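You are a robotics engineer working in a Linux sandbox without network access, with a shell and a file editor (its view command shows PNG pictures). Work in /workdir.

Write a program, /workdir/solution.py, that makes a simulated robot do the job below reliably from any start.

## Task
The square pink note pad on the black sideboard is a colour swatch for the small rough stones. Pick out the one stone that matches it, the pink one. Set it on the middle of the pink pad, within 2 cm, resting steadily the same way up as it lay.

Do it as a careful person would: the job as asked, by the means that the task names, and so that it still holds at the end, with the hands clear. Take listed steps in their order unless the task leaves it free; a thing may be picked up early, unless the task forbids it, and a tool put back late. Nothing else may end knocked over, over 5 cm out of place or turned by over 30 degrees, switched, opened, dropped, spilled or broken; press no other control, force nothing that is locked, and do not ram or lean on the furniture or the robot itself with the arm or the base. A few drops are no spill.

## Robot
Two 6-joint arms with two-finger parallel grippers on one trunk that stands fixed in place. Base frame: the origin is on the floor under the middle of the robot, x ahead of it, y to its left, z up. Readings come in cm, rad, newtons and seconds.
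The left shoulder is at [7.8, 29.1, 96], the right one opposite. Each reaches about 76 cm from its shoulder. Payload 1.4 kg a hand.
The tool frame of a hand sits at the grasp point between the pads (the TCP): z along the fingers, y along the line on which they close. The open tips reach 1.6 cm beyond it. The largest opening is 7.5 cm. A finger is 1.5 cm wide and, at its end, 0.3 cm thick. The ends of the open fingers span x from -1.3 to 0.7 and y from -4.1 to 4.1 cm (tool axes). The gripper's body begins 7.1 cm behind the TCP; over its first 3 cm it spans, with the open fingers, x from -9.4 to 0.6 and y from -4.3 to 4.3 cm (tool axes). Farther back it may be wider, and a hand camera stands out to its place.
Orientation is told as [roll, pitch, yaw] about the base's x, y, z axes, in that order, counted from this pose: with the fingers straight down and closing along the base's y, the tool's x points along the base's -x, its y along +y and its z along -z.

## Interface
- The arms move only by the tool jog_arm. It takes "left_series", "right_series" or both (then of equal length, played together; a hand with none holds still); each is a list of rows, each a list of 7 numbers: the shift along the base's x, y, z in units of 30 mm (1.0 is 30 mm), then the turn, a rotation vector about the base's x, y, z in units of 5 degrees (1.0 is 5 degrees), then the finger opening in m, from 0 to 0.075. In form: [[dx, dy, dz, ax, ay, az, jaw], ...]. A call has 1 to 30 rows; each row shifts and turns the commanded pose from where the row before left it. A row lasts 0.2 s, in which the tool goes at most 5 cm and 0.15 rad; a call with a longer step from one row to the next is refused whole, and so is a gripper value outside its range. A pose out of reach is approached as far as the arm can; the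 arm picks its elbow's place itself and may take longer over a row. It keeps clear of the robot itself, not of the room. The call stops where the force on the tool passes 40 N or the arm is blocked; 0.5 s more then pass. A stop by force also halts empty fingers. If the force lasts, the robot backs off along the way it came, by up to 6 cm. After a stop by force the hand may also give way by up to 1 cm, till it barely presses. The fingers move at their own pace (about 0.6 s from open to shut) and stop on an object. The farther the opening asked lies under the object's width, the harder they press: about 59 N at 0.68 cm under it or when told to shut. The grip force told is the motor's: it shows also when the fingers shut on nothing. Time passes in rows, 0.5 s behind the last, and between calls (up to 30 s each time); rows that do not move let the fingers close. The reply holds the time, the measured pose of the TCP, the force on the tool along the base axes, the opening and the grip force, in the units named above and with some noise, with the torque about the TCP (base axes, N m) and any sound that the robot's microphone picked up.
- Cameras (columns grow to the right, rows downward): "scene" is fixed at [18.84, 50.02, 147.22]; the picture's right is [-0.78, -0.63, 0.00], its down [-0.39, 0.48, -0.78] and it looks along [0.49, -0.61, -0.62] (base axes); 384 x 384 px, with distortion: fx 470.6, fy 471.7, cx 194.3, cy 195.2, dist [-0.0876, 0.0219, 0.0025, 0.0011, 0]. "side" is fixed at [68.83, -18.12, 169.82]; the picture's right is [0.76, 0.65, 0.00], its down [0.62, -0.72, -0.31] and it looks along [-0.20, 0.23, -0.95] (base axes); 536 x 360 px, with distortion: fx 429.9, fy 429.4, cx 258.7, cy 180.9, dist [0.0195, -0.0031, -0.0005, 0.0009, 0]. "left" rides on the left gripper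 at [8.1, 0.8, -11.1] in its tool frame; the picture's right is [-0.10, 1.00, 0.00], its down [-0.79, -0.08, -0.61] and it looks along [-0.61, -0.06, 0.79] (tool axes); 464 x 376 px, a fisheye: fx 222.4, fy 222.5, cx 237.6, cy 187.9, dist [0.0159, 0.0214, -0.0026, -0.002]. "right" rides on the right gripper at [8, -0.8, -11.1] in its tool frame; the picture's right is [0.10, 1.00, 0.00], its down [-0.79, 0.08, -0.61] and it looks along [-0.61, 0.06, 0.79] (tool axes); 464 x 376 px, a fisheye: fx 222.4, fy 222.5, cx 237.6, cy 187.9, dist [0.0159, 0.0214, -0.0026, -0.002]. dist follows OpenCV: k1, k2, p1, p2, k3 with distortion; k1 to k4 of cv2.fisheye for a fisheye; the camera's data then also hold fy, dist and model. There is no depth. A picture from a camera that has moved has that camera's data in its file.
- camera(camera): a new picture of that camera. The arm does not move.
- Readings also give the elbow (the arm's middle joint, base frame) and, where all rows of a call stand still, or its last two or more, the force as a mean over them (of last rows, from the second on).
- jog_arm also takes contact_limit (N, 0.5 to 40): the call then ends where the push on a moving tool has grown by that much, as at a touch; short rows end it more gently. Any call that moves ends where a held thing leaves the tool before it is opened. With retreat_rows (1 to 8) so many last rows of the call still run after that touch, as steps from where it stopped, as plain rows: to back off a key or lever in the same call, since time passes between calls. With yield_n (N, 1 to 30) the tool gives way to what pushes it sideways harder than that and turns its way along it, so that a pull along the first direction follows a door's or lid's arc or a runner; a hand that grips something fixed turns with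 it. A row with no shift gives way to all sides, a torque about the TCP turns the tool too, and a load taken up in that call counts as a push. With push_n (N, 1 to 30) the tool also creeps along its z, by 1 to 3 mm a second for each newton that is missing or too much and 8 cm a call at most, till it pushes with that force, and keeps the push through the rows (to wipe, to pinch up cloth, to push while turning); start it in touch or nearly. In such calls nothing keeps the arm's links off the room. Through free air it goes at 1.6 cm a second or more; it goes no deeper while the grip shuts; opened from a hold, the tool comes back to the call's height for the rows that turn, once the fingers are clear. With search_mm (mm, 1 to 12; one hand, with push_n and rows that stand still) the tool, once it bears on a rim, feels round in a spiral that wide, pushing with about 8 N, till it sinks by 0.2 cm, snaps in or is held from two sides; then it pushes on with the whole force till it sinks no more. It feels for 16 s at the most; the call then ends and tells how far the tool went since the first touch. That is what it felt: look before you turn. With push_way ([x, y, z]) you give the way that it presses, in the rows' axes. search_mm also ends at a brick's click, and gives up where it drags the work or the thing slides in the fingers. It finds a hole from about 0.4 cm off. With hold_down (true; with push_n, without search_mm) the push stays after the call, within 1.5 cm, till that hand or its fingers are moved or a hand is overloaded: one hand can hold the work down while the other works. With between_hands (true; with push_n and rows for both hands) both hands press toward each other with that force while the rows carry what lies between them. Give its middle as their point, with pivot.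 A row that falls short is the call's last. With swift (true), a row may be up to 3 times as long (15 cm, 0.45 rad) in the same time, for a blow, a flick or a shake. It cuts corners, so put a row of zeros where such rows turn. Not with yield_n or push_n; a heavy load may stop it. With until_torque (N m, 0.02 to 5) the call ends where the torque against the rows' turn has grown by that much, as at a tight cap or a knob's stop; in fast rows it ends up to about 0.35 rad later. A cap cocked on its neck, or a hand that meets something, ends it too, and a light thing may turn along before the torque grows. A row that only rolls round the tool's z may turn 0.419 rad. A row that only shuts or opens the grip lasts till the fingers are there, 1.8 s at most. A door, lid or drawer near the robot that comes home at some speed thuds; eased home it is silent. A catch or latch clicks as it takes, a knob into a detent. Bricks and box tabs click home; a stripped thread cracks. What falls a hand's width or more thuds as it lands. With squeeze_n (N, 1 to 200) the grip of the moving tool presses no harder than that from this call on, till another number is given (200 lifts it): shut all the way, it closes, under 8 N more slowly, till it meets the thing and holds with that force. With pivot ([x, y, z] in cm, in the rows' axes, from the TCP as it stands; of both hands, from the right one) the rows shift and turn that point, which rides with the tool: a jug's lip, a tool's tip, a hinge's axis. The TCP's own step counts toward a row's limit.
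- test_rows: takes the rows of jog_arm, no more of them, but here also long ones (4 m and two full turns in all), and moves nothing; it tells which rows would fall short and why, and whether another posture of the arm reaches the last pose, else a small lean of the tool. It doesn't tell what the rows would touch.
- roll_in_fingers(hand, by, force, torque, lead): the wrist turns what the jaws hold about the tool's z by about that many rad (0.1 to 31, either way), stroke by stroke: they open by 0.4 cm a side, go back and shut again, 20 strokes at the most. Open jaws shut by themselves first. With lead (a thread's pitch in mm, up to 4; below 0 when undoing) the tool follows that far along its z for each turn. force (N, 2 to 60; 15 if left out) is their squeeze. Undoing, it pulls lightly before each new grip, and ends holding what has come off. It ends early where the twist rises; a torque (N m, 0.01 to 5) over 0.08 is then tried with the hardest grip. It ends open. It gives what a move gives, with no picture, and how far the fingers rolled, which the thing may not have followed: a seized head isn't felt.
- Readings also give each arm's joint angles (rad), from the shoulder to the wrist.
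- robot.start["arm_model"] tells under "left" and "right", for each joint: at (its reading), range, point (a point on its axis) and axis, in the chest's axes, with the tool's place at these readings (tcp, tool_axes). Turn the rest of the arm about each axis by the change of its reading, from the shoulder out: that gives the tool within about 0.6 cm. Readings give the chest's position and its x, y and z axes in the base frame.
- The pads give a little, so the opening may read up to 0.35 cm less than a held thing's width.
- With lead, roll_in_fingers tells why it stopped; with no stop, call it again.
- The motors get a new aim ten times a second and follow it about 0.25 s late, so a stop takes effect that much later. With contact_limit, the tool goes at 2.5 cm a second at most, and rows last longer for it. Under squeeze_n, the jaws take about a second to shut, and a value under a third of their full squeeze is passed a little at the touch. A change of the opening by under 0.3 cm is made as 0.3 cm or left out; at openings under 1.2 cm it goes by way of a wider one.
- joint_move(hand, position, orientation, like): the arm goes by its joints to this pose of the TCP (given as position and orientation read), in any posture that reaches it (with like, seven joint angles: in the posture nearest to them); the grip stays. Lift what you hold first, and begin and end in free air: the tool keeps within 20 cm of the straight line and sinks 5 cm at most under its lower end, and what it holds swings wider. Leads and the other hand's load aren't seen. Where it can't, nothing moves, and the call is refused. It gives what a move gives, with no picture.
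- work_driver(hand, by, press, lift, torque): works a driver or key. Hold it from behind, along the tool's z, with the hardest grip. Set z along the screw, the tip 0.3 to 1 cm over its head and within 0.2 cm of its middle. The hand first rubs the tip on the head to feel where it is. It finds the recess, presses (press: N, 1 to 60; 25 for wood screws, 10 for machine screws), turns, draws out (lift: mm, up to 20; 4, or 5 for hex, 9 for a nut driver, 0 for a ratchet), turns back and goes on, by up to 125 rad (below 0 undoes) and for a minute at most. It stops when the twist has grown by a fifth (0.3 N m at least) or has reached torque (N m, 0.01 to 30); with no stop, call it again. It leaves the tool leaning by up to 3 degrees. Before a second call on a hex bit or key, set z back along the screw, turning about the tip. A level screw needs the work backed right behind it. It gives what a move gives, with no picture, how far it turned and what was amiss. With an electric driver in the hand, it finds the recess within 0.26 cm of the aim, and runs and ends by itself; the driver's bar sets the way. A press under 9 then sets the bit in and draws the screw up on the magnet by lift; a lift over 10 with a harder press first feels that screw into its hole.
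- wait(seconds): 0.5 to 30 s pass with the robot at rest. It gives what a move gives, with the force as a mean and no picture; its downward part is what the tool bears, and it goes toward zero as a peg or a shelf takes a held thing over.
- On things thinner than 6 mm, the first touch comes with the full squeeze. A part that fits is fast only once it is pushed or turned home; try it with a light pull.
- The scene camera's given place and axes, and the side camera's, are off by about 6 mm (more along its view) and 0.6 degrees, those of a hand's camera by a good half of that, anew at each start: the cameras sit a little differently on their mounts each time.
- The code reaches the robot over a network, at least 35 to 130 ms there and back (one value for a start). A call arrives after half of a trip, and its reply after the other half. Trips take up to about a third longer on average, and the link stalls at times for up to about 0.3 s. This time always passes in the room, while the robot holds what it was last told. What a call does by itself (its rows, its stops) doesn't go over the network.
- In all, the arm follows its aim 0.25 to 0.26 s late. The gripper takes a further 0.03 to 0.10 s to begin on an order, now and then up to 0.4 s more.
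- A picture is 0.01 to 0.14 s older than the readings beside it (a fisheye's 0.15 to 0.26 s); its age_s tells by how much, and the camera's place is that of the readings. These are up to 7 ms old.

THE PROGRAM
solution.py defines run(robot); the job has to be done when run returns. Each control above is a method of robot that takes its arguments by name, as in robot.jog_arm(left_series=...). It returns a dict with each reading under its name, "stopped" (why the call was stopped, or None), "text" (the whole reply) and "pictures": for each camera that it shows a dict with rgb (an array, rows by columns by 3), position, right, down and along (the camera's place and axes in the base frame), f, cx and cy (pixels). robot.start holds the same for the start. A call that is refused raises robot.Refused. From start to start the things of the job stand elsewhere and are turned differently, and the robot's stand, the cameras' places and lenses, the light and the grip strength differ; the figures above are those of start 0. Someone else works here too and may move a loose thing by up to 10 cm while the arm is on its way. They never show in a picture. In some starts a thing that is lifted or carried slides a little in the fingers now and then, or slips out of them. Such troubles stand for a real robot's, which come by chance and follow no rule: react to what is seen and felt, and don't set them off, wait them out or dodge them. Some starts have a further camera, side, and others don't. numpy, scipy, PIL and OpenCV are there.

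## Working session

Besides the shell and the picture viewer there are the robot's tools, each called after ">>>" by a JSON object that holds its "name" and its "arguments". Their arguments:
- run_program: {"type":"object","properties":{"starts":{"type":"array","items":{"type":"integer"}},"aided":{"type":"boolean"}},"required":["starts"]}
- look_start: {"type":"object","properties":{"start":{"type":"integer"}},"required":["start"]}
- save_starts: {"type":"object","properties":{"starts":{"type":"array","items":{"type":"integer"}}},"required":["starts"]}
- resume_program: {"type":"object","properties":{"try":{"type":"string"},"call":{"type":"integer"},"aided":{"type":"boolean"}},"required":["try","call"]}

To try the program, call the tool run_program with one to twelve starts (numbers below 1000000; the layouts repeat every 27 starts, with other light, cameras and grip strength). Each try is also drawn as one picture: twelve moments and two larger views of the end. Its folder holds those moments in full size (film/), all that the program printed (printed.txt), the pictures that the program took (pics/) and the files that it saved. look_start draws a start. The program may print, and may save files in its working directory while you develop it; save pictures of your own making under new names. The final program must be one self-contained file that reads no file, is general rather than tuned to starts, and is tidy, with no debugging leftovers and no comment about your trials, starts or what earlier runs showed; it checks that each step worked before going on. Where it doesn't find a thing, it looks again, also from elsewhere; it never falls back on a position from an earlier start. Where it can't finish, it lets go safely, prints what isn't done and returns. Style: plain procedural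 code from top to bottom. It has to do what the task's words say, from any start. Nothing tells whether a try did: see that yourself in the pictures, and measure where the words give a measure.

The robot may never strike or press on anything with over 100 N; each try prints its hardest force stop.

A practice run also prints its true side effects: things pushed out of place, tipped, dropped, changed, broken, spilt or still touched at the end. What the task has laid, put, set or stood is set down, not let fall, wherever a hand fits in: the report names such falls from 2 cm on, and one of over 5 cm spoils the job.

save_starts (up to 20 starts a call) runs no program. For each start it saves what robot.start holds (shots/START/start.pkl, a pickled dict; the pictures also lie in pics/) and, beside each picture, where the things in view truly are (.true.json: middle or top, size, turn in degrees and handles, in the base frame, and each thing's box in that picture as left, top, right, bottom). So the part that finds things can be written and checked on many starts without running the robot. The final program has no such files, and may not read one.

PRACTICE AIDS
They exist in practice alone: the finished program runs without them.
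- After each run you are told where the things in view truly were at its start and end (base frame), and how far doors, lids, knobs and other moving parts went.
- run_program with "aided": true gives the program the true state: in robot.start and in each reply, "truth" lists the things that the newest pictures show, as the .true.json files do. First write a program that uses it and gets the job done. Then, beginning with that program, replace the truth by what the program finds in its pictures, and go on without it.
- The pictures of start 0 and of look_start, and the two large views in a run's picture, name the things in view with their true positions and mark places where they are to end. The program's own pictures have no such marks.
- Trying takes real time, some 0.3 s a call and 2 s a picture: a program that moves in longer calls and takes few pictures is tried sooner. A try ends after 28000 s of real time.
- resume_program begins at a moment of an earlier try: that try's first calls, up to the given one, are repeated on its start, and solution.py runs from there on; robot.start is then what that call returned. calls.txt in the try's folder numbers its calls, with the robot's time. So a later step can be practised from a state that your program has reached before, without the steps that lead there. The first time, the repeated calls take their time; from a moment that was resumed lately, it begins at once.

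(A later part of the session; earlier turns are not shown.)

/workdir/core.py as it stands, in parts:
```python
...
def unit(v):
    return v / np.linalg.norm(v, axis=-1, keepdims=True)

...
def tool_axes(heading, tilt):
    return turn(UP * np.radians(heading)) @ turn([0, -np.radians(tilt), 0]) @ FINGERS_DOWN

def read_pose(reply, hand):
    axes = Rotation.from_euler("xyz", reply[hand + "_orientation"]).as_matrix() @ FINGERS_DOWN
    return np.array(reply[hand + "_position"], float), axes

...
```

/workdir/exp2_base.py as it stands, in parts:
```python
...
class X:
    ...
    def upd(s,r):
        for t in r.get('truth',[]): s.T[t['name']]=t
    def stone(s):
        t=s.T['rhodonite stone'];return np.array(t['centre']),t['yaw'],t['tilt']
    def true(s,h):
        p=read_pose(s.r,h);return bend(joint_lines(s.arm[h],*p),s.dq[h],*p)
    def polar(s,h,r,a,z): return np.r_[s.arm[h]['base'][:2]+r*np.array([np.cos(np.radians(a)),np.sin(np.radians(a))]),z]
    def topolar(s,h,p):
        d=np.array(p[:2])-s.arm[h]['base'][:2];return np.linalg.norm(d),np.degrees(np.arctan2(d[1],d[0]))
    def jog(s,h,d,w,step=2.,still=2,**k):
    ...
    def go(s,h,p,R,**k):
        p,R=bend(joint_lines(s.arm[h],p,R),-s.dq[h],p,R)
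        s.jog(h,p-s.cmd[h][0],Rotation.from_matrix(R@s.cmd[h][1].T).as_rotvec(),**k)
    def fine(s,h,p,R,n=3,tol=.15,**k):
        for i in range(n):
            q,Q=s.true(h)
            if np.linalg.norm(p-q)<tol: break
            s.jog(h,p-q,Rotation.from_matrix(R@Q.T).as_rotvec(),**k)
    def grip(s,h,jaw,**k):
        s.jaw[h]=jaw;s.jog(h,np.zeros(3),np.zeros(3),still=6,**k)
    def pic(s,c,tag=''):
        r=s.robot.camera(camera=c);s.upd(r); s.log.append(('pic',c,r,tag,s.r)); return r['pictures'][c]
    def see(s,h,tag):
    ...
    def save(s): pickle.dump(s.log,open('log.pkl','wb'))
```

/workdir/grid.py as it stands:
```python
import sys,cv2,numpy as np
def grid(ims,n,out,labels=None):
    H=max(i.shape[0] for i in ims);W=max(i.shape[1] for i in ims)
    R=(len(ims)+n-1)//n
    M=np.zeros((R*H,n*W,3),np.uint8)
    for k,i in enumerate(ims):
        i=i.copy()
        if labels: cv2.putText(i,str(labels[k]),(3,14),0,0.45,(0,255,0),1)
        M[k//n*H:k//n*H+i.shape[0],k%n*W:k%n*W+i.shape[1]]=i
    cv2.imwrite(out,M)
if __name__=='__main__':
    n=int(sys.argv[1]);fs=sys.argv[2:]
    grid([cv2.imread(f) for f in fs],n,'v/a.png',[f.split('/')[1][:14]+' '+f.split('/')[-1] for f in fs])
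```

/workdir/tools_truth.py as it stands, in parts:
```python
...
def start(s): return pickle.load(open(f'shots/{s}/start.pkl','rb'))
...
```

>>> {"name": "run_program", "arguments": {"starts": [3], "aided": true}}

```text
start 3: the program ran to its end; ended at 62 s after 47 calls; force stops 0; side effects: none; picture: runs/008_start3/film.png
truly, at the start (base frame, cm): rhodonite stone middle [66.4, 16.1, 83.5], turned -144.0 degrees; sticky notes middle [60.2, -9.5, 82.5], turned 42.0 degrees; malachite stone middle [59.5, -30.0, 82.9], turned -90.0 degrees; quartz stone middle [64.7, 11.1, 83.5], turned -72.0 degrees; coral piece middle [63.4, 31.3, 86.8], turned -90.0 degrees; stone dish middle [69.0, 12.5, 83.9], turned -90.0 degrees; table flag middle [66.5, -35.7, 105.5], turned 40.0 degrees; quartz stone middle [69.0, 8.0, 83.7], turned 0.0 degrees
truly, at the end (base frame, cm): rhodonite stone middle [59.6, -8.9, 84.0], turned -177.0 degrees; sticky notes middle [60.2, -9.5, 82.5], turned 42.0 degrees; quartz stone middle [64.8, 10.9, 83.5], turned -73.0 degrees; quartz stone middle [69.0, 8.0, 83.7], turned 0.0 degrees; stone dish middle [69.0, 12.5, 83.9], turned -90.0 degrees; salt lamp middle [76.0, -12.5, 92.2], turned -90.0 degrees; agate stone middle [73.3, 11.1, 83.4], turned 72.0 degrees; obsidian stone middle [71.6, 16.1, 83.6], turned 144.0 degrees; malachite stone middle [59.5, -30.0, 82.9], turned -90.0 degrees; brass trophy middle [85.0, 0.0, 89.8], turned -80.0 degrees; coral piece middle [63.4, 31.3, 86.8], turned -90.0 degrees; table flag middle [66.5, -35.7, 105.5], turned 40.0 degrees; cactus carving middle [80.0, -28.0, 89.5], turned -30.0 degrees; ornament stand middle [88.0, 15.0, 97.4], turned -90.0 degrees;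 black sideboard top drawer middle [70.2, -17.5, 60.6], slid to 0.0 (shut 0.0, open 28.0); pyrite cluster middle [62.8, -42.5, 83.9], turned -90.0 degrees
truly, parts that move: black sideboard top drawer slides from 0 (shut) to 280 (open) mm: 0 at the start, 0 to 0 on the way, 0 at the end; salt lamp switch turns from 0 (shut) to 50 (open) degrees: 50 at the start, 50 to 50 on the way, 50 at the end
dq [ 0.08 -0.31 -0.1  -1.02  0.62  1.19]
3.5 [ 0.28 -0.08  4.25] lag [ 0.16 -0.22  1.05] [-1.57, -0.06, 1.78]
2 [0.04 0.03 1.99] lag [ 0.19 -0.19  1.04] [0.4, -0.5, 2.38]
1 [0.28 0.1  1.61] lag [ 0.47 -0.1   1.65] [-6.39, 1.38, 2.3]
0.5 [0.38 0.01 0.86] lag [ 0.84 -0.09  2.01] [-7.79, 1.81, 2.94]
0 [ 0.54 -0.06  0.84] lag [ 1.39 -0.16  2.84] [-4.46, 0.92, 3.93]
-0.5 [ 0.92 -0.16  0.78] lag [ 2.31 -0.32  4.12] [-2.98, 0.81, 5.49]
-1 [ 1.19 -0.16  0.7 ] lag [ 3.51 -0.48  5.81] [0.58, -0.4, 6.53]
before (array([66.4, 16.1, 83.5]), -144.0, 0)
shut (array([66.4, 16.4, 83.5]), -143.0, 0) 2.73 14.3 [ 1.32 -0.16  0.69]
lifted (array([64.8, 16.6, 88.5]), -147.0, 6) 2.58 13.7 [ 1.64 -0.49  0.96]
over (array([58.9, -8.1, 88.6]), -170.0, 6) [ 1.2  -0.97  1.41]
3.5 [ 0.26 -0.07  4.02] lag [0.15 0.36 0.52] [-3.07, 2.48, 2.05] (array([59.3, -8.5, 86.5]), -170.0, 7)
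2 [ 0.05 -0.12  2.26] lag [0.19 0.25 0.78] [0.13, -0.04, 1.72] (array([59.1, -8.5, 84.8]), -171.0, 7)
1 [ 0.1  -0.21  1.55] lag [0.29 0.05 1.33] [-2.13, 1.93, 2.77] (array([59.2, -8.7, 84.1]), -172.0, 6)
0.5 [ 0.3  -0.27  1.47] lag [ 0.59 -0.22  2.29] [-0.92, 0.29, 3.6] (array([59.3, -8.8, 84.1]), -173.0, 5)
0 [ 0.54 -0.42  1.35] lag [ 1.13 -0.65  3.64] [-6.67, 4.94, 5.07] (array([59.5, -8.9, 84. ]), -176.0, 4)
-0.5 [ 0.62 -0.4   1.27] lag [ 1.75 -1.05  5.4 ] [-3.99, 2.85, 6.93] (array([59.6, -8.9, 84. ]), -177.0, 3)
open (array([59.6, -8.9, 84. ]), -177.0, 0)
end (array([59.6, -8.9, 84. ]), -177.0, 0)
```

```bash
cd /workdir && cat > zoom.py <<'E'
import sys,pickle,cv2,numpy as np
from grid import grid
ims=[];lab=[]
for d in sys.argv[2].split(','):
  L=pickle.load(open(f'runs/{d}/log.pkl','rb'))
  for e in L:
    if e[0]=='pic' and (e[3] in sys.argv[3].split(',')):
        im=e[2]['pictures'][e[1]]['rgb'][40:260,130:370,::-1]
        ims.append(cv2.resize((255*(im/255.)**.75).astype(np.uint8),None,fx=1.6,fy=1.6,interpolation=cv2.INTER_CUBIC));lab.append(d+' '+e[1]+' '+str(e[3]))
grid(ims,int(sys.argv[1]),'v/a.png',lab)
E
python3 zoom.py 4 008_start3 hover5,down,shut,held,overpad,set,open,after
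```

```text
(no output)
```

View /workdir/v/a.png

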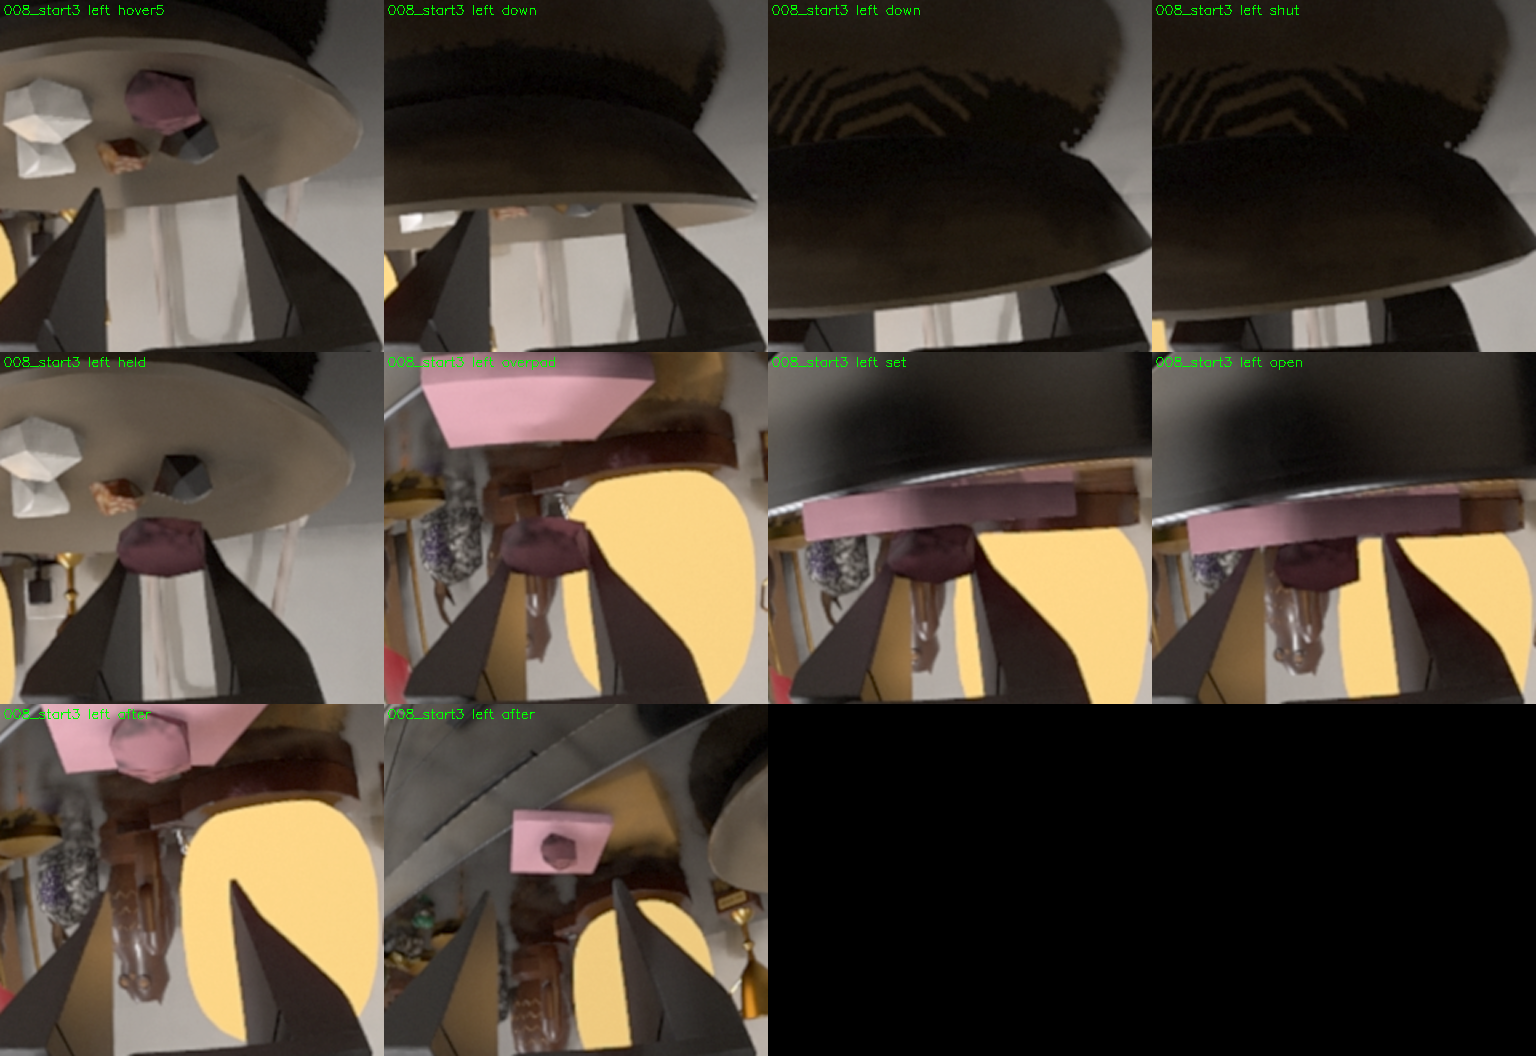

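```bash
cd /workdir && cat > e4.py <<'E'
def pick(x,h,R,off,sq,low=.6):
    st=x.stone()[0];f=unit(R[:,2]*[1,1,0]);P=st+off[0]*f+off[1]*R[:,1]
    x.jaw[h]=.056
    x.go(h,P+[0,0,4],R)
    x.fine(h,P+[0,0,2.2],R,n=2,step=1);x.fine(h,P+[0,0,low],R,n=1,step=.7)
    d=x.true(h)[0]-st;lag=(read_pose(x.r,h)[0]-x.cmd[h][0])[2];y0=x.stone()[1]
    x.grip(h,0,squeeze_n=sq);s1=x.stone()
    x.fine(h,P+[0,0,5],R,step=1,tol=.7);s2=x.stone();e=x.true(h)[0]-s2[0]
    hd=np.degrees(np.arctan2(f[1],f[0]))
    return 'rel%4.0f at %5.2f %5.2f %5.2f lag %.1f w %.2f tilt %d/%d dyaw %d held %5.2f %5.2f'%((y0-hd)%360,d@f,d@R[:,1],d[2],lag,x.r[h+'_gripper_width'],s1[2],s2[2],(s2[1]-y0+180)%360-180,e@f,e[2])
def place(x,h,P,R):
    x.go(h,P+[0,0,4.5],R);e=x.true(h)[0]-x.stone()[0];t0=x.stone()[2]
    x.fine(h,P+e+[0,0,2],R,n=2,step=1);x.fine(h,P+e+[0,0,-.4],R,n=1,step=.7);s1=x.stone()
    x.grip(h,.056);s2=x.stone()
    x.fine(h,P+[0,0,5],R,step=1,tol=.7);s3=x.stone()
    return 'air %d set %d z %.1f end %d %s'%(t0,s1[2],s1[0][2]-P[2],s3[2],s3[0]-P)
def run(robot):
    x=X(robot);h='left';rng=np.random.default_rng(int(robot.start['pictures']['scene']['rgb'].sum())%1000)
    st=x.stone()[0];r,a=x.topolar(h,st);x.jaw[h]=.056
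    x.go(h,x.polar(h,38,a,101),tool_axes(a,10))
    x.go(h,x.polar(h,r-9,a,95),tool_axes(a,25));x.see(h,'survey')
    x.go(h,x.polar(h,r-2,a-10,93),tool_axes(a-10,45));x.see(h,'hover-10')
    R=tool_axes(a,40)
    x.go(h,st+[0,0,6],R);x.see(h,'hover')
    print(pick(x,h,R,(0,0),15,.9))
    P=np.array(x.T['sticky notes']['centre'])+[0,0,1.5];r2,a2=x.topolar(h,P)
    x.go(h,x.true(h)[0]+[0,0,2],R);x.go(h,P+[0,0,7],tool_axes(a2,45))
    print(place(x,h,P,tool_axes(a2,45)));x.pic(h,'after')
    for i in range(14):
        t1=rng.uniform(38,45);dt=[10,15,20,25][min(3,i//4)];off=(rng.uniform(-1,1),rng.uniform(-.4,.4));sq=[8,15,30][i%3]
        s=pick(x,h,tool_axes(a2+13,t1),off,sq)
        print(s,'sq',sq,'dt',dt,place(x,h,P,tool_axes(a2-13,t1+dt)))
    x.save()
E
cat core.py exp2_base.py e4.py > solution.py
```

```text
(no output)
```

>>> {"name": "run_program", "arguments": {"starts": [8,35], "aided": true}}

```text
start 8: the program ran to its end; ended at 330 s after 222 calls; force stops 0; side effects: rhodonite tipped; rhodonite was dropped, not set down; picture: runs/009_start8/film.png
truly, at the start (base frame, cm): rhodonite stone middle [51.4, 16.1, 83.5], turned -144.0 degrees; sticky notes middle [48.0, -11.8, 82.5], turned 16.0 degrees; malachite stone middle [44.5, -30.0, 82.9], turned -90.0 degrees; table flag middle [51.5, -35.7, 105.5], turned 40.0 degrees; coral piece middle [48.4, 31.3, 86.8], turned -90.0 degrees; salt lamp middle [61.0, -12.5, 92.2], turned -90.0 degrees; quartz stone middle [49.7, 11.1, 83.5], turned -72.0 degrees; quartz stone middle [54.0, 8.0, 83.7], turned 0.0 degrees; pile of bulletins middle [58.9, 51.1, 86.3], turned -93.0 degrees; document folder middle [59.0, 51.0, 83.7], turned -88.0 degrees; pyrite cluster middle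 [47.8, -42.5, 83.9], turned -90.0 degrees; stone dish middle [54.0, 12.5, 83.9], turned -90.0 degrees; cactus carving middle [65.0, -28.0, 89.5], turned -30.0 degrees; agate stone middle [58.3, 11.1, 83.4], turned 72.0 degrees; obsidian stone middle [56.6, 16.1, 83.6], turned 144.0 degrees; brass trophy middle [70.0, 0.0, 89.8], turned -80.0 degrees
truly, at the end (base frame, cm): rhodonite stone middle [49.3, -11.9, 84.3], turned -139.0 degrees; sticky notes middle [48.0, -11.8, 82.5], turned 16.0 degrees; salt lamp middle [61.0, -12.5, 92.2], turned -90.0 degrees; malachite stone middle [44.5, -30.0, 82.9], turned -90.0 degrees; quartz stone middle [54.0, 8.0, 83.7], turned 0.0 degrees; quartz stone middle [49.7, 11.0, 83.5], turned -77.0 degrees; cactus carving middle [65.0, -28.0, 89.5], turned -30.0 degrees; stone dish middle [54.0, 12.5, 83.9], turned -90.0 degrees; brass trophy middle [70.0, 0.0, 89.8], turned -80.0 degrees; agate stone middle [58.3, 11.1, 83.4], turned 72.0 degrees; table flag middle [51.5, -35.7, 105.5], turned 40.0 degrees; obsidian stone middle [56.6, 16.1, 83.6], turned 144.0 degrees; black sideboard top drawer middle [55.2, -17.5, 60.6], slid to 0.0 (shut 0.0, open 28.0); salt lamp cord middle [76.9, -12.0, 83.1]; vase middle [76.0, -21.0, 92.7], turned -90.0 degrees; pyrite cluster middle [47.8, -42.5, 83.9], turned -90.0 degrees
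truly, parts that move: black sideboard top drawer slides from 0 (shut) to 280 (open) mm: 0 at the start, 0 to 0 on the way, 0 at the end
 at -0.59 -0.06  4.20 lag 0.0 w 0.00 tilt 87/87 dyaw 0 held -0.49  4.31 sq 30 dt 20 air 87 set 87 z 0.3 end 87 [ 1.3 -0.1  0.3]
STOP None ['left hand out of reach, approached as far as the arm can: row 5 (row 5: the arm would meet the other arm; short by 0.1 cm and 0.07 rad)']
STOP None ['left hand out of reach, approached as far as the arm can: row 1 (row 1: the arm would meet the other arm; short by 0.4 cm and 0.07 rad)']
STOP None ['left hand out of reach, approached as far as the arm can: row 1 (row 1: the arm would meet the other arm; short by 0.5 cm and 0.07 rad)']
STOP None ['left hand out of reach, approached as far as the arm can: row 1 (row 1: the arm would meet the other arm; short by 0.7 cm and 0.052 rad)']
STOP None ['left hand out of reach, approached as far as the arm can: row 1 (row 1: the arm would meet the other arm; short by 0.3 cm and 0.07 rad)']
STOP None ['left hand out of reach, approached as far as the arm can: row 1 (row 1: the arm would meet the other arm; short by 0.3 cm and 0.07 rad)']
STOP None ['left hand out of reach, approached as far as the arm can: row 1 (row 1: the arm would meet the other arm; short by 0.3 cm and 0.07 rad)']
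rel 253 at -1.03 -0.00  4.03 lag 0.0 w 0.00 tilt 87/87 dyaw 0 held -1.06  4.02 sq 8 dt 25 air 87 set 87 z 0.3 end 87 [ 1.3 -0.1  0.3]
STOP None ['left hand out of reach, approached as far as the arm can: row 6 (row 6: the arm would meet the other arm; short by 0.2 cm and 0.052 rad)']
STOP None ['left hand out of reach, approached as far as the arm can: row 1 (row 1: the arm would meet the other arm; short by 0.5 cm and 0.07 rad)']
STOP None ['left hand out of reach, approached as far as the arm can: row 1 (row 1: the arm would meet the other arm; short by 0.6 cm and 0.07 rad)']
STOP None ['left hand out of reach, approached as far as the arm can: row 1 (row 1: the arm would meet the other arm; short by 0.6 cm and 0.052 rad)']
STOP None ['left hand out of reach, approached as far as the arm can: row 1 (row 1: the arm would meet the other arm; short by 0.3 cm and 0.07 rad)']
STOP None ['left hand out of reach, approached as far as the arm can: row 1 (row 1: the arm would meet the other arm; short by 0.2 cm and 0.07 rad)']
STOP None ['left hand out of reach, approached as far as the arm can: row 1 (row 1: the arm would meet the other arm; short by 0.3 cm and 0.07 rad)']
rel 253 at  0.11 -0.16  4.21 lag 0.0 w 0.00 tilt 87/87 dyaw 0 held  0.10  4.23 sq 15 dt 25 air 87 set 87 z 0.3 end 87 [ 1.3 -0.1  0.3]

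start 35: the program ran to its end; ended at 380 s after 214 calls; force stops 0; side effects: rhodonite tipped; stone dish was pushed out of place; picture: runs/009_start35/film.png
truly, at the start (base frame, cm): rhodonite stone middle [51.4, 16.1, 83.5], turned -144.0 degrees; sticky notes middle [48.0, -11.8, 82.5], turned 16.0 degrees; malachite stone middle [44.5, -30.0, 82.9], turned -90.0 degrees; table flag middle [51.5, -35.7, 105.5], turned 40.0 degrees; coral piece middle [48.4, 31.3, 86.8], turned -90.0 degrees; salt lamp middle [61.0, -12.5, 92.2], turned -90.0 degrees; quartz stone middle [49.7, 11.1, 83.5], turned -72.0 degrees; quartz stone middle [54.0, 8.0, 83.7], turned 0.0 degrees; pile of bulletins middle [58.9, 51.1, 86.3], turned -93.0 degrees; pyrite cluster middle [47.8, -42.5, 83.9], turned -90.0 degrees; document folder middle [59.0, 51.0, 83.7], turned -88.0 degrees; cactus carving middle [65.0, -28.0, 89.5], turned -30.0 degrees; stone dish middle [54.0, 12.5, 83.9], turned -90.0 degrees; agate stone middle [58.3, 11.1, 83.4], turned 72.0 degrees; obsidian stone middle [56.6, 16.1, 83.6], turned 144.0 degrees; brass trophy middle [70.0, 0.0, 89.8], turned -80.0 degrees
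truly, at the end (base frame, cm): rhodonite stone middle [48.3, -12.5, 84.2], turned -167.0 degrees; sticky notes middle [48.0, -11.8, 82.5], turned 16.0 degrees; salt lamp middle [61.0, -12.5, 92.2], turned -90.0 degrees; malachite stone middle [44.5, -30.0, 82.9], turned -90.0 degrees; cactus carving middle [65.0, -28.0, 89.5], turned -30.0 degrees; brass trophy middle [70.0, 0.0, 89.8], turned -80.0 degrees; table flag middle [51.5, -35.7, 105.5], turned 40.0 degrees; black sideboard top drawer middle [55.2, -17.5, 60.6], slid to 0.0 (shut 0.0, open 28.0); salt lamp cord middle [76.9, -12.0, 83.1]; vase middle [76.0, -21.0, 92.7], turned -90.0 degrees; pyrite cluster middle [47.8, -42.5, 83.9], turned -90.0 degrees; quartz stone middle [59.7, 20.0, 83.7], turned -29.0 degrees; salt lamp plug middle [83.8, -14.0, 87.0], turned -90.0 degrees; quartz stone middle [54.7, 24.1, 83.5], turned -63.0 degrees; ornament stand middle [73.2, 15.0, 97.4], turned -91.0 degrees; owl carving middle [73.0, -38.0, 94.7], turned -105.0 degrees
truly, parts that move: black sideboard top drawer slides from 0 (shut) to 280 (open) mm: 0 at the start, 0 to 0 on the way, 0 at the end
.21 lag 0.0 w 0.00 tilt 118/118 dyaw 0 held  0.04  4.13 sq 30 dt 20 air 118 set 118 z 0.2 end 118 [ 0.3 -0.7  0.2]
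STOP None ['left hand out of reach, approached as far as the arm can: row 5 (row 5: the arm would meet the other arm; short by 0.3 cm and 0.07 rad)']
STOP None ['left hand out of reach, approached as far as the arm can: row 1 (row 1: the arm would meet the other arm; short by 0.7 cm and 0.07 rad)']
STOP None ['left hand out of reach, approached as far as the arm can: row 1 (row 1: the arm would meet the other arm; short by 0.7 cm and 0.087 rad)']
STOP None ['left hand out of reach, approached as far as the arm can: row 1 (row 1: the arm would meet the other arm; short by 0.5 cm and 0.035 rad)']
STOP None ['left hand out of reach, approached as far as the arm can: row 1 (row 1: the arm would meet the other arm; short by 0.4 cm and 0.07 rad)']
STOP None ['left hand out of reach, approached as far as the arm can: row 1 (row 1: the arm would meet the other arm; short by 0.4 cm and 0.07 rad)']
STOP None ['left hand out of reach, approached as far as the arm can: row 1 (row 1: the arm would meet the other arm; short by 0.3 cm and 0.07 rad)']
rel 225 at -0.01  0.40  4.16 lag 0.0 w 0.00 tilt 118/118 dyaw 0 held -0.03  4.13 sq 8 dt 25 air 118 set 118 z 0.2 end 118 [ 0.3 -0.7  0.2]
STOP None ['left hand out of reach, approached as far as the arm can: row 7 (row 7: the arm would meet the other arm; short by 0.1 cm and 0.07 rad)']
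STOP None ['left hand out of reach, approached as far as the arm can: row 1 (row 1: the arm would meet the other arm; short by 0.5 cm and 0.07 rad)']
STOP None ['left hand out of reach, approached as far as the arm can: row 1 (row 1: the arm would meet the other arm; short by 0.5 cm and 0.07 rad)']
STOP None ['left hand out of reach, approached as far as the arm can: row 1 (row 1: the arm would meet the other arm; short by 0.6 cm and 0.035 rad)']
STOP None ['left hand out of reach, approached as far as the arm can: row 1 (row 1: the arm would meet the other arm; short by 0.3 cm and 0.052 rad)']
STOP None ['left hand out of reach, approached as far as the arm can: row 1 (row 1: the arm would meet the other arm; short by 0.2 cm and 0.052 rad)']
STOP None ['left hand out of reach, approached as far as the arm can: row 1 (row 1: the arm would meet the other arm; short by 0.2 cm and 0.052 rad)']
rel 225 at -0.11  0.60  4.23 lag 0.0 w 0.00 tilt 118/118 dyaw 0 held -0.11  4.23 sq 15 dt 25 air 118 set 118 z 0.2 end 118 [ 0.3 -0.7  0.2]
```

```bash
cd /workdir && for s in 8 35; do echo == $s; grep -v "^STOP None" runs/009_start$s/printed.txt | head -9 | cut -c1-220; head -5 runs/009_start$s/printed.txt | cut -c1-200; done; python3 - <<'E'
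import pickle
from core import *
np.set_printoptions(precision=1,suppress=True)
L=pickle.load(open('runs/009_start35/log.pkl','rb'))
for e in L[:24]:
    if e[0]=='go':
        r=e[4];T={t['name']:t for t in r['truth']}
        print(r['clock'],e[2],np.array(r['left_position']),r['left_force'],r['left_gripper_width'],r['stopped'],[(T[n]['centre'],T[n]['tilt']) for n in('rhodonite stone','stone dish') if n in T])
E
```

```text
== 8
rel 233 at  0.16  0.07  1.01 lag 0.6 w 2.76 tilt 3/2 dyaw -12 held -0.28  0.70
air 5 set 5 z 6.0 end 87 [ 1.3 -0.1  0.3]
rel 253 at -1.42  0.08  6.55 lag 0.0 w 0.00 tilt 87/87 dyaw 0 held -1.29  6.57 sq 8 dt 10 air 87 set 87 z 0.3 end 87 [ 1.3 -0.1  0.3]
rel 253 at -0.40 -0.34  4.32 lag 0.0 w 0.00 tilt 87/87 dyaw 0 held -0.27  4.41 sq 15 dt 10 air 87 set 87 z 0.3 end 87 [ 1.3 -0.1  0.3]
rel 253 at -0.18 -0.15  4.17 lag 0.0 w 0.00 tilt 87/87 dyaw 0 held -0.08  4.17 sq 30 dt 10 air 87 set 87 z 0.3 end 87 [ 1.3 -0.1  0.3]
rel 253 at -0.66 -0.16  4.08 lag 0.0 w 0.00 tilt 87/87 dyaw 0 held -0.63  4.05 sq 8 dt 10 air 87 set 87 z 0.3 end 87 [ 1.3 -0.1  0.3]
rel 253 at -0.72 -0.44  4.26 lag 0.0 w 0.00 tilt 87/87 dyaw 0 held -0.68  4.21 sq 15 dt 15 air 87 set 87 z 0.3 end 87 [ 1.3 -0.1  0.3]
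rel 253 at -0.95  0.07  3.95 lag 0.0 w 0.00 tilt 87/87 dyaw 0 held -0.98  3.97 sq 30 dt 15 air 87 set 87 z 0.3 end 87 [ 1.3 -0.1  0.3]
rel 253 at -0.42  0.12  4.11 lag 0.0 w 0.00 tilt 87/87 dyaw 0 held -0.38  4.15 sq 8 dt 15 air 87 set 87 z 0.3 end 87 [ 1.3 -0.1  0.3]
rel 233 at  0.16  0.07  1.01 lag 0.6 w 2.76 tilt 3/2 dyaw -12 held -0.28  0.70
STOP None ['left hand out of reach, approached as far as the arm can: row 14 (row 14: the arm would meet the other arm; short by 0.5 cm and 0.017 rad)']
STOP None ['left hand out of reach, approached as far as the arm can: row 1 (row 1: the arm would meet the other arm; short by 1.2 cm and 0.017 rad)']
STOP None ['left hand out of reach, approached as far as the arm can: row 2 (row 2: the arm would meet the other arm; short by 0.8 cm and 0.0 rad)']
STOP None ['left hand out of reach, approached as far as the arm can: row 1 (row 1: the arm would meet the other arm; short by 0.8 cm and 0.0 rad)']
== 35
rel 233 at  0.25 -0.01  1.34 lag 1.1 w 2.75 tilt 4/3 dyaw -17 held -0.02  0.88
STOP stopped in row 6 (left hand): the held thing left the tool; the commanded pose is now the measured one []
air 172 set 172 z -0.5 end 172 [ 3.5 17.4 -0.5]
rel 194 at  1.77  0.30  2.80 lag 3.7 w 0.09 tilt 172/172 dyaw 0 held  2.31  5.18 sq 8 dt 10 air 172 set 172 z -0.5 end 172 [ 5.5 23.2 -0.5]
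rel 194 at  0.14 -0.78  2.05 lag 1.2 w 0.00 tilt 176/172 dyaw 33 held -0.66  5.39 sq 15 dt 10 air 172 set 172 z -0.5 end 172 [ 7.  24.6 -0.5]
rel 226 at  0.36 -0.53  1.70 lag 1.1 w 0.00 tilt 170/169 dyaw 28 held -0.02  4.42 sq 30 dt 10 air 169 set 169 z -0.5 end 169 [ 7.6 26.6 -0.5]
STOP stopped in row 5 (left hand): the held thing left the tool; the commanded pose is now the measured one []
rel 256 at  1.06 -0.55  1.95 lag 1.4 w 0.00 tilt 172/118 dyaw -2 held  2.69  5.13 sq 8 dt 10 air 118 set 118 z -0.3 end 118 [ 7.2 31.1 -0.3]
rel 254 at  0.50  0.50  1.63 lag 1.2 w 3.19 tilt 118/119 dyaw 0 held  0.16  0.85 sq 15 dt 15 air 106 set 104 z 0.5 end 118 [ 0.3 -0.7  0.2]
rel 233 at  0.25 -0.01  1.34 lag 1.1 w 2.75 tilt 4/3 dyaw -17 held -0.02  0.88
STOP stopped in row 6 (left hand): the held thing left the tool; the commanded pose is now the measured one []
STOP None ['left hand out of reach, approached as far as the arm can: row 1 (row 1: the arm would meet the other arm; short by 1.0 cm and 0.0 rad)']
STOP None ['left hand out of reach, approached as far as the arm can: row 1 (row 1: the arm would meet the other arm; short by 1.0 cm and 0.0 rad)']
STOP None ['left hand out of reach, approached as far as the arm can: row 1 (row 1: the arm would meet the other arm; short by 0.6 cm and 0.0 rad)']
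4.4 [ 42.3  18.9 101. ] [ 42.1  18.9 101.3] [-3.8, 1.7, -2.7] 5.6 None [([51.4, 16.1, 83.5], 0), ([54.0, 12.5, 83.9], 0)]
6.3 [42.8 18.7 95. ] [42.8 18.8 94.9] [3.4, -0.2, 0.8] 5.6 None [([51.4, 16.1, 83.5], 0), ([54.0, 12.5, 83.9], 0)]
8.4 [45.6  9.7 92.3] [45.7  9.7 93.1] [0.5, 1.0, 1.9] 5.6 None [([51.4, 16.1, 83.5], 0), ([54.0, 12.5, 83.9], 0)]
10.6 [50.4 16.4 88.9] [50.2 16.2 89.1] [-3.7, 1.4, -0.1] 5.6 None [([51.4, 16.1, 83.5], 0), ([54.0, 12.5, 83.9], 0)]
12.3 [50.5 16.5 86.8] [50.7 16.3 87.6] [0.5, -1.0, 1.7] 5.6 None [([51.4, 16.1, 83.5], 0), ([54.0, 12.5, 83.9], 0)]
14.0 [50.2 16.6 84.3] [50.5 16.6 85. ] [-1.1, -0.6, 2.4] 5.6 None [([51.4, 16.1, 83.5], 0), ([54.0, 12.5, 83.9], 0)]
15.2 [50.1 16.5 84.3] [50.5 16.4 85. ] [-1.5, 0.0, 1.7] 5.6 None [([51.4, 16.1, 83.5], 0), ([54.0, 12.5, 83.9], 0)]
16.7 [50.1 16.5 83.1] [50.7 16.4 84.2] [0.2, 0.2, 2.6] 5.6 None [([51.4, 16.1, 83.5], 0), ([54.0, 12.5, 83.9], 0)]
20.7 [50.1 16.5 83.1] [50.5 16.4 83.7] [-1.8, 0.4, 1.1] 2.75 None [([51.4, 15.8, 83.6], 4), ([54.0, 12.5, 83.9], 0)]
22.9 [50.1 16.5 87.2] [49.8 16.7 86.2] [-0.2, -0.4, -2.8] 2.75 None [([50.6, 16.0, 86.0], 2), ([54.0, 12.5, 83.9], 0)]
24.3 [50.7 16.3 88.8] [50.4 16.5 87.9] [1.4, -0.9, -2.2] 2.75 None [([51.3, 15.8, 87.7], 3), ([54.0, 12.5, 83.9], 0)]
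25.6 [50.4 16.5 89.9] [50.3 16.5 89. ] [1.4, 1.1, -2.0] 2.74 None [([51.1, 15.9, 88.8], 2), ([54.0, 12.5, 83.9], 0)]
27.5 [49.2  6.5 90.4] [49.2  6.5 90.4] [0.4, -0.7, 0.1] 1.33 stopped in row 6 (left hand): the held thing left the tool; the commanded pose is now the measured one [([51.5, 5.6, 83.5], 172), ([54.0, 12.5, 83.9], 0)]
30.3 [ 47.4 -11.1  87.7] [ 47.5 -10.7  88. ] [-5.3, 4.5, 0.0] 0.0 None [([51.5, 5.6, 83.5], 172), ([54.0, 12.5, 83.9], 0)]
31.4 [ 47.5 -10.7  88. ] [ 47.5 -10.7  88. ] [-4.9, 5.1, -0.2] 0.0 None [([51.5, 5.6, 83.5], 172), ([54.0, 12.5, 83.9], 0)]
32.2 [ 47.5 -10.7  88. ] [ 47.5 -10.7  88. ] [-5.0, 4.3, -0.6] 0.0 None [([51.5, 5.6, 83.5], 172), ([54.0, 12.5, 83.9], 0)]
33.0 [ 47.5 -10.7  88. ] [ 47.5 -10.7  88. ] [-4.0, 4.5, -0.3] 0.0 None [([51.5, 5.6, 83.5], 172), ([54.0, 12.5, 83.9], 0)]
35.5 [ 47.5 -10.7  88. ] [ 47.5 -10.8  88.1] [-3.3, 4.8, -0.5] 5.54 None [([51.5, 5.6, 83.5], 172), ([54.0, 12.5, 83.9], 0)]
38.5 [51.1  5.4 86.8] [50.6  3.  86.2] [1.0, -4.5, -1.4] 5.53 None [([52.3, 8.8, 83.5], 172), ([54.9, 15.6, 83.9], 0)]
40.1 [51.7  7.8 85.6] [51.   3.4 86.1] [2.2, -8.8, 0.0] 5.51 None [([52.6, 9.0, 83.5], 172), ([55.0, 15.9, 83.9], 0)]
```

View /workdir/runs/009_start35/film.png

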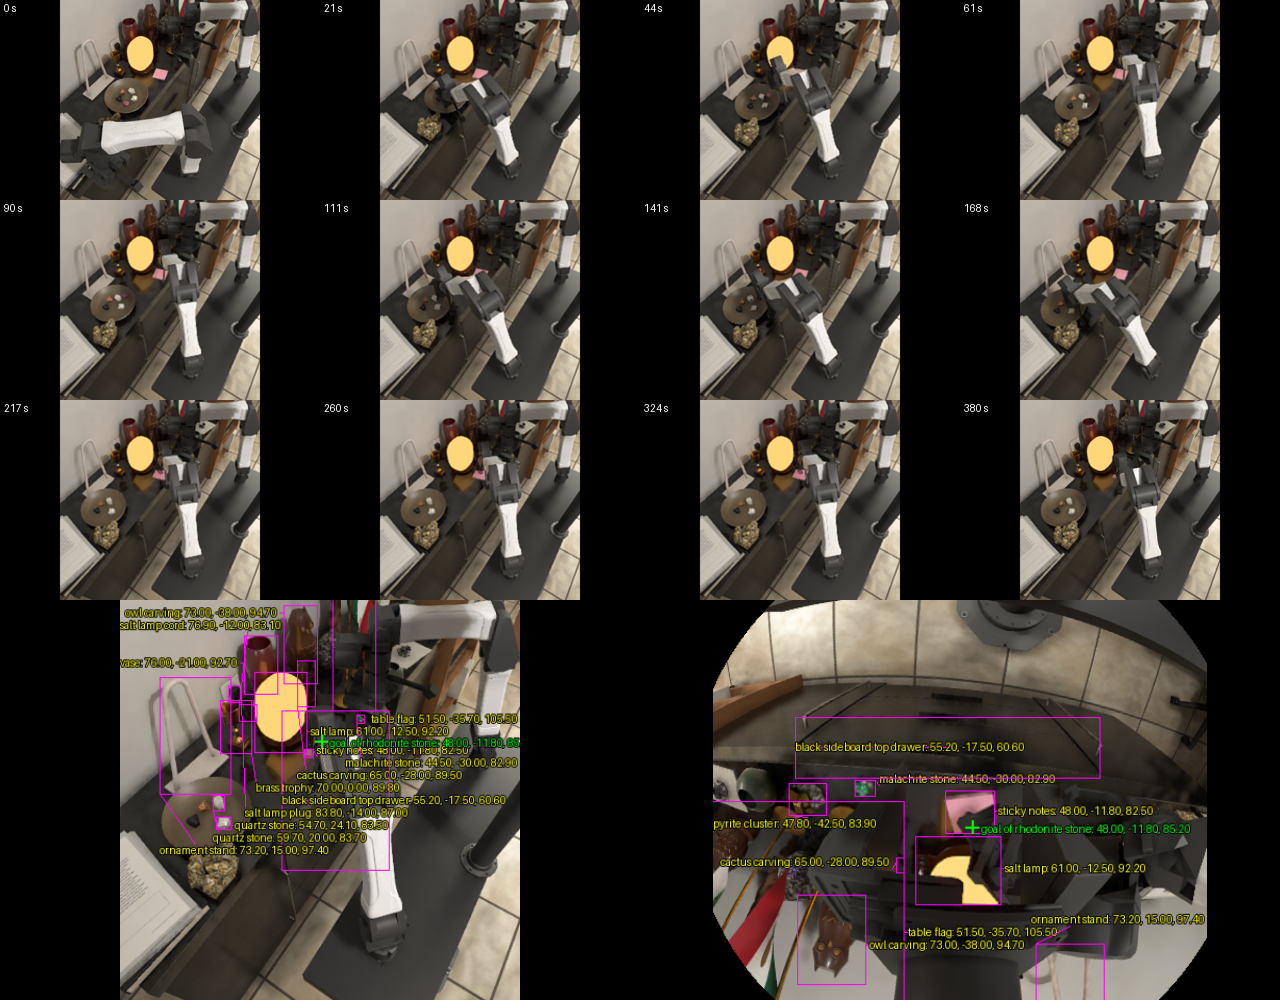

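```bash
cd /workdir && sed -n 1,20p runs/009_start35/calls.txt | tr '\n' ';'; cat > e5.py <<'E'
def run(robot):
    x=X(robot);h='left';x.jaw[h]=0
    def rep(t):
        s=x.stone();p,A=read_pose(x.r,h)
        print(t,x.r['clock'],p,'in tool',(s[0]-p)@A,s[1:],x.r[h+'_gripper_width'],x.r[h+'_gripper_force'])
    x.pic(h,'held');rep('start')
    for i in range(3):
        x.jog(h,np.zeros(3),np.zeros(3),still=6);rep('still')
    for i in range(12):
        x.jog(h,np.array([-.1,-1.2,0]),np.array([0,0,-.025]),still=0);rep('move')
        if x.r['stopped']: break
    x.pic(h,'held');rep('end')
    x.save()
E
cat core.py exp2_base.py e5.py > solution.py
```

```text
1 4.4 s jog_arm;2 6.3 s jog_arm;3 6.4 s camera;4 8.4 s jog_arm;5 8.5 s camera;6 10.6 s jog_arm;7 10.8 s camera;8 12.3 s jog_arm;9 14.0 s jog_arm;10 15.2 s jog_arm;11 16.7 s jog_arm;12 20.7 s jog_arm;13 22.9 s jog_arm;14 24.3 s jog_arm;15 25.6 s jog_arm;16 27.5 s jog_arm;17 30.3 s jog_arm;18 31.4 s jog_arm;19 32.2 s jog_arm;20 33.0 s jog_arm;
```

>>> {"name": "resume_program", "arguments": {"try": "runs/009_start35", "call": 15, "aided": true}}

```text
start 35: the program ran to its end; ended at 36 s after 9 calls; force stops 0; side effects: rhodonite tipped; rhodonite was dropped, not set down; picture: runs/010_start35/film.png
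truly, at the start (base frame, cm): rhodonite stone middle [51.4, 16.1, 83.5], turned -144.0 degrees; sticky notes middle [48.0, -11.8, 82.5], turned 16.0 degrees; malachite stone middle [44.5, -30.0, 82.9], turned -90.0 degrees; table flag middle [51.5, -35.7, 105.5], turned 40.0 degrees; coral piece middle [48.4, 31.3, 86.8], turned -90.0 degrees; salt lamp middle [61.0, -12.5, 92.2], turned -90.0 degrees; quartz stone middle [49.7, 11.1, 83.5], turned -72.0 degrees; quartz stone middle [54.0, 8.0, 83.7], turned 0.0 degrees; pile of bulletins middle [58.9, 51.1, 86.3], turned -93.0 degrees; pyrite cluster middle [47.8, -42.5, 83.9], turned -90.0 degrees; document folder middle [59.0, 51.0, 83.7], turned -88.0 degrees; cactus carving middle [65.0, -28.0, 89.5], turned -30.0 degrees; stone dish middle [54.0, 12.5, 83.9], turned -90.0 degrees; agate stone middle [58.3, 11.1, 83.4], turned 72.0 degrees; obsidian stone middle [56.6, 16.1, 83.6], turned 144.0 degrees; brass trophy middle [70.0, 0.0, 89.8], turned -80.0 degrees
truly, at the end (base frame, cm): rhodonite stone middle [52.8, 16.9, 83.6], turned 68.0 degrees; sticky notes middle [48.0, -11.8, 82.5], turned 16.0 degrees; quartz stone middle [49.7, 10.9, 83.5], turned -80.0 degrees; stone dish middle [54.0, 12.5, 83.9], turned -90.0 degrees; quartz stone middle [54.0, 8.0, 83.7], turned 0.0 degrees; obsidian stone middle [56.9, 16.3, 83.6], turned 136.0 degrees; agate stone middle [58.3, 11.1, 83.4], turned 72.0 degrees; coral piece middle [48.4, 31.3, 86.8], turned -90.0 degrees; ornament stand middle [73.0, 15.0, 97.4], turned -90.0 degrees; brass trophy middle [70.0, 0.0, 89.8], turned -80.0 degrees; salt lamp middle [61.0, -12.5, 92.2], turned -90.0 degrees; malachite stone middle [44.5, -30.0, 82.9], turned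 -90.0 degrees; table flag middle [51.5, -35.7, 105.5], turned 40.0 degrees; salt lamp cord middle [76.9, -12.0, 83.1]; pyrite cluster middle [47.8, -42.5, 83.9], turned -90.0 degrees; cactus carving middle [65.0, -28.0, 89.5], turned -30.0 degrees
start 25.6 [50.26 16.45 89.05] in tool [-0.63 -0.27  0.77] (-161.0, 2) 2.74 16.8
still 27.7 [50.26 16.45 89.05] in tool [-0.63 -0.27  0.77] (-161.0, 2) 2.74 16.2
still 29.7 [50.26 16.45 89.05] in tool [-0.63 -0.27  0.77] (-161.0, 2) 2.74 16.2
still 31.8 [50.26 16.45 89.05] in tool [-0.63 -0.27  0.77] (-161.0, 2) 2.74 16.3
move 32.6 [50.05 15.27 89.33] in tool [-0.66 -0.26  0.77] (-163.0, 3) 2.74 16.3
move 33.4 [50.16 14.17 89.94] in tool [-0.73 -0.33  0.73] (-164.0, 3) 2.74 16.0
move 34.2 [49.97 13.11 89.82] in tool [-0.72 -0.25  0.7 ] (-165.0, 3) 2.74 16.2
STOP stopped in row 1 (left hand): the held thing left the tool; the commanded pose is now the measured one []
move 35.6 [49.94 11.85 90.08] in tool [3.09 5.96 5.81] (92.0, 131) 1.6 0.0
end 35.6 [49.94 11.85 90.08] in tool [3.49 5.63 5.5 ] (67.0, 118) 1.6 0.0
```

```bash
cd /workdir && cat > e5.py <<'E'
def run(robot):
    x=X(robot);h='left';x.jaw[h]=0
    def rep(t):
        s=x.stone();p,A=read_pose(x.r,h)
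        print(t,x.r['clock'],p,s[0],'in tool',(s[0]-p)@A,s[1:],x.r[h+'_gripper_width'],x.r[h+'_gripper_force'],[l for l in x.r['text'].split('\n') if 'sound' in l or 'thud' in l])
    x.pic(h,'held');rep('start')
    x.jog(h,np.zeros(3),np.zeros(3),still=6,squeeze_n=200);rep('still')
    for i in range(12):
        x.jog(h,np.array([-.1,-1.2,0]),np.array([0,0,-.025]),still=0);rep('move')
        if x.r['stopped']: break
    x.pic(h,'held');x.r=robot.wait(seconds=1);x.upd(x.r);rep('end')
    x.save()
E
cat core.py exp2_base.py e5.py > solution.py
```

```text
(no output)
```

>>> {"name": "resume_program", "arguments": {"try": "runs/009_start35", "call": 15, "aided": true}}

```text
start 35: the program ran to its end; ended at 34 s after 8 calls; force stops 0; side effects: rhodonite was dropped, not set down; picture: runs/011_start35/film.png
truly, at the start (base frame, cm): rhodonite stone middle [51.4, 16.1, 83.5], turned -144.0 degrees; sticky notes middle [48.0, -11.8, 82.5], turned 16.0 degrees; malachite stone middle [44.5, -30.0, 82.9], turned -90.0 degrees; table flag middle [51.5, -35.7, 105.5], turned 40.0 degrees; coral piece middle [48.4, 31.3, 86.8], turned -90.0 degrees; salt lamp middle [61.0, -12.5, 92.2], turned -90.0 degrees; quartz stone middle [49.7, 11.1, 83.5], turned -72.0 degrees; quartz stone middle [54.0, 8.0, 83.7], turned 0.0 degrees; pile of bulletins middle [58.9, 51.1, 86.3], turned -93.0 degrees; pyrite cluster middle [47.8, -42.5, 83.9], turned -90.0 degrees; document folder middle [59.0, 51.0, 83.7], turned -88.0 degrees; cactus carving middle [65.0, -28.0, 89.5], turned -30.0 degrees; stone dish middle [54.0, 12.5, 83.9], turned -90.0 degrees; agate stone middle [58.3, 11.1, 83.4], turned 72.0 degrees; obsidian stone middle [56.6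, 16.1, 83.6], turned 144.0 degrees; brass trophy middle [70.0, 0.0, 89.8], turned -80.0 degrees
truly, at the end (base frame, cm): rhodonite stone middle [49.0, 18.3, 83.7], turned -144.0 degrees; sticky notes middle [48.0, -11.8, 82.5], turned 16.0 degrees; quartz stone middle [49.8, 10.9, 83.5], turned -80.0 degrees; stone dish middle [54.0, 12.5, 83.9], turned -90.0 degrees; quartz stone middle [54.0, 8.0, 83.7], turned 0.0 degrees; obsidian stone middle [56.6, 16.1, 83.6], turned 144.0 degrees; agate stone middle [58.3, 11.1, 83.4], turned 72.0 degrees; coral piece middle [48.4, 31.3, 86.8], turned -90.0 degrees; ornament stand middle [73.0, 15.0, 97.4], turned -90.0 degrees; brass trophy middle [70.0, 0.0, 89.8], turned -80.0 degrees; salt lamp middle [61.0, -12.5, 92.2], turned -90.0 degrees; malachite stone middle [44.5, -30.0, 82.9], turned -90.0 degrees; table flag middle [51.5, -35.7, 105.5], turned 40.0 degrees; salt lamp cord middle [76.9, -12.0, 83.1]; pyrite cluster middle [47.8, -42.5, 83.9], turned -90.0 degrees; cactus carving middle [65.0, -28.0, 89.5], turned -30.0 degrees
start 25.6 [50.26 16.45 89.05] [51.1 15.9 88.8] in tool [-0.63 -0.27  0.77] (-161.0, 2) 2.74 16.8 []
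still 27.7 [50.18 16.54 89.06] [51.1 15.9 88.8] in tool [-0.71 -0.33  0.84] (-161.0, 2) 2.68 54.2 []
move 28.5 [50.15 15.45 89.37] [51.  14.9 89.2] in tool [-0.69 -0.24  0.72] (-162.0, 3) 2.68 54.6 []
move 29.4 [50.08 14.18 89.9 ] [50.9 13.6 89.7] in tool [-0.65 -0.25  0.75] (-164.0, 3) 2.68 54.1 []
move 30.2 [49.81 12.85 89.82] [50.6 12.2 89.7] in tool [-0.71 -0.3   0.69] (-166.0, 3) 2.68 54.6 []
STOP stopped in row 1 (left hand): the held thing left the tool; the commanded pose is now the measured one []
move 31.9 [50.   11.69 89.99] [49.  18.3 83.7] in tool [6.63 5.68 2.83] (-144.0, 20) 0.0 43.8 []
end 33.7 [50.   11.69 89.99] [49.  18.3 83.7] in tool [6.63 5.68 2.83] (-144.0, 20) 0.0 44.0 []
```

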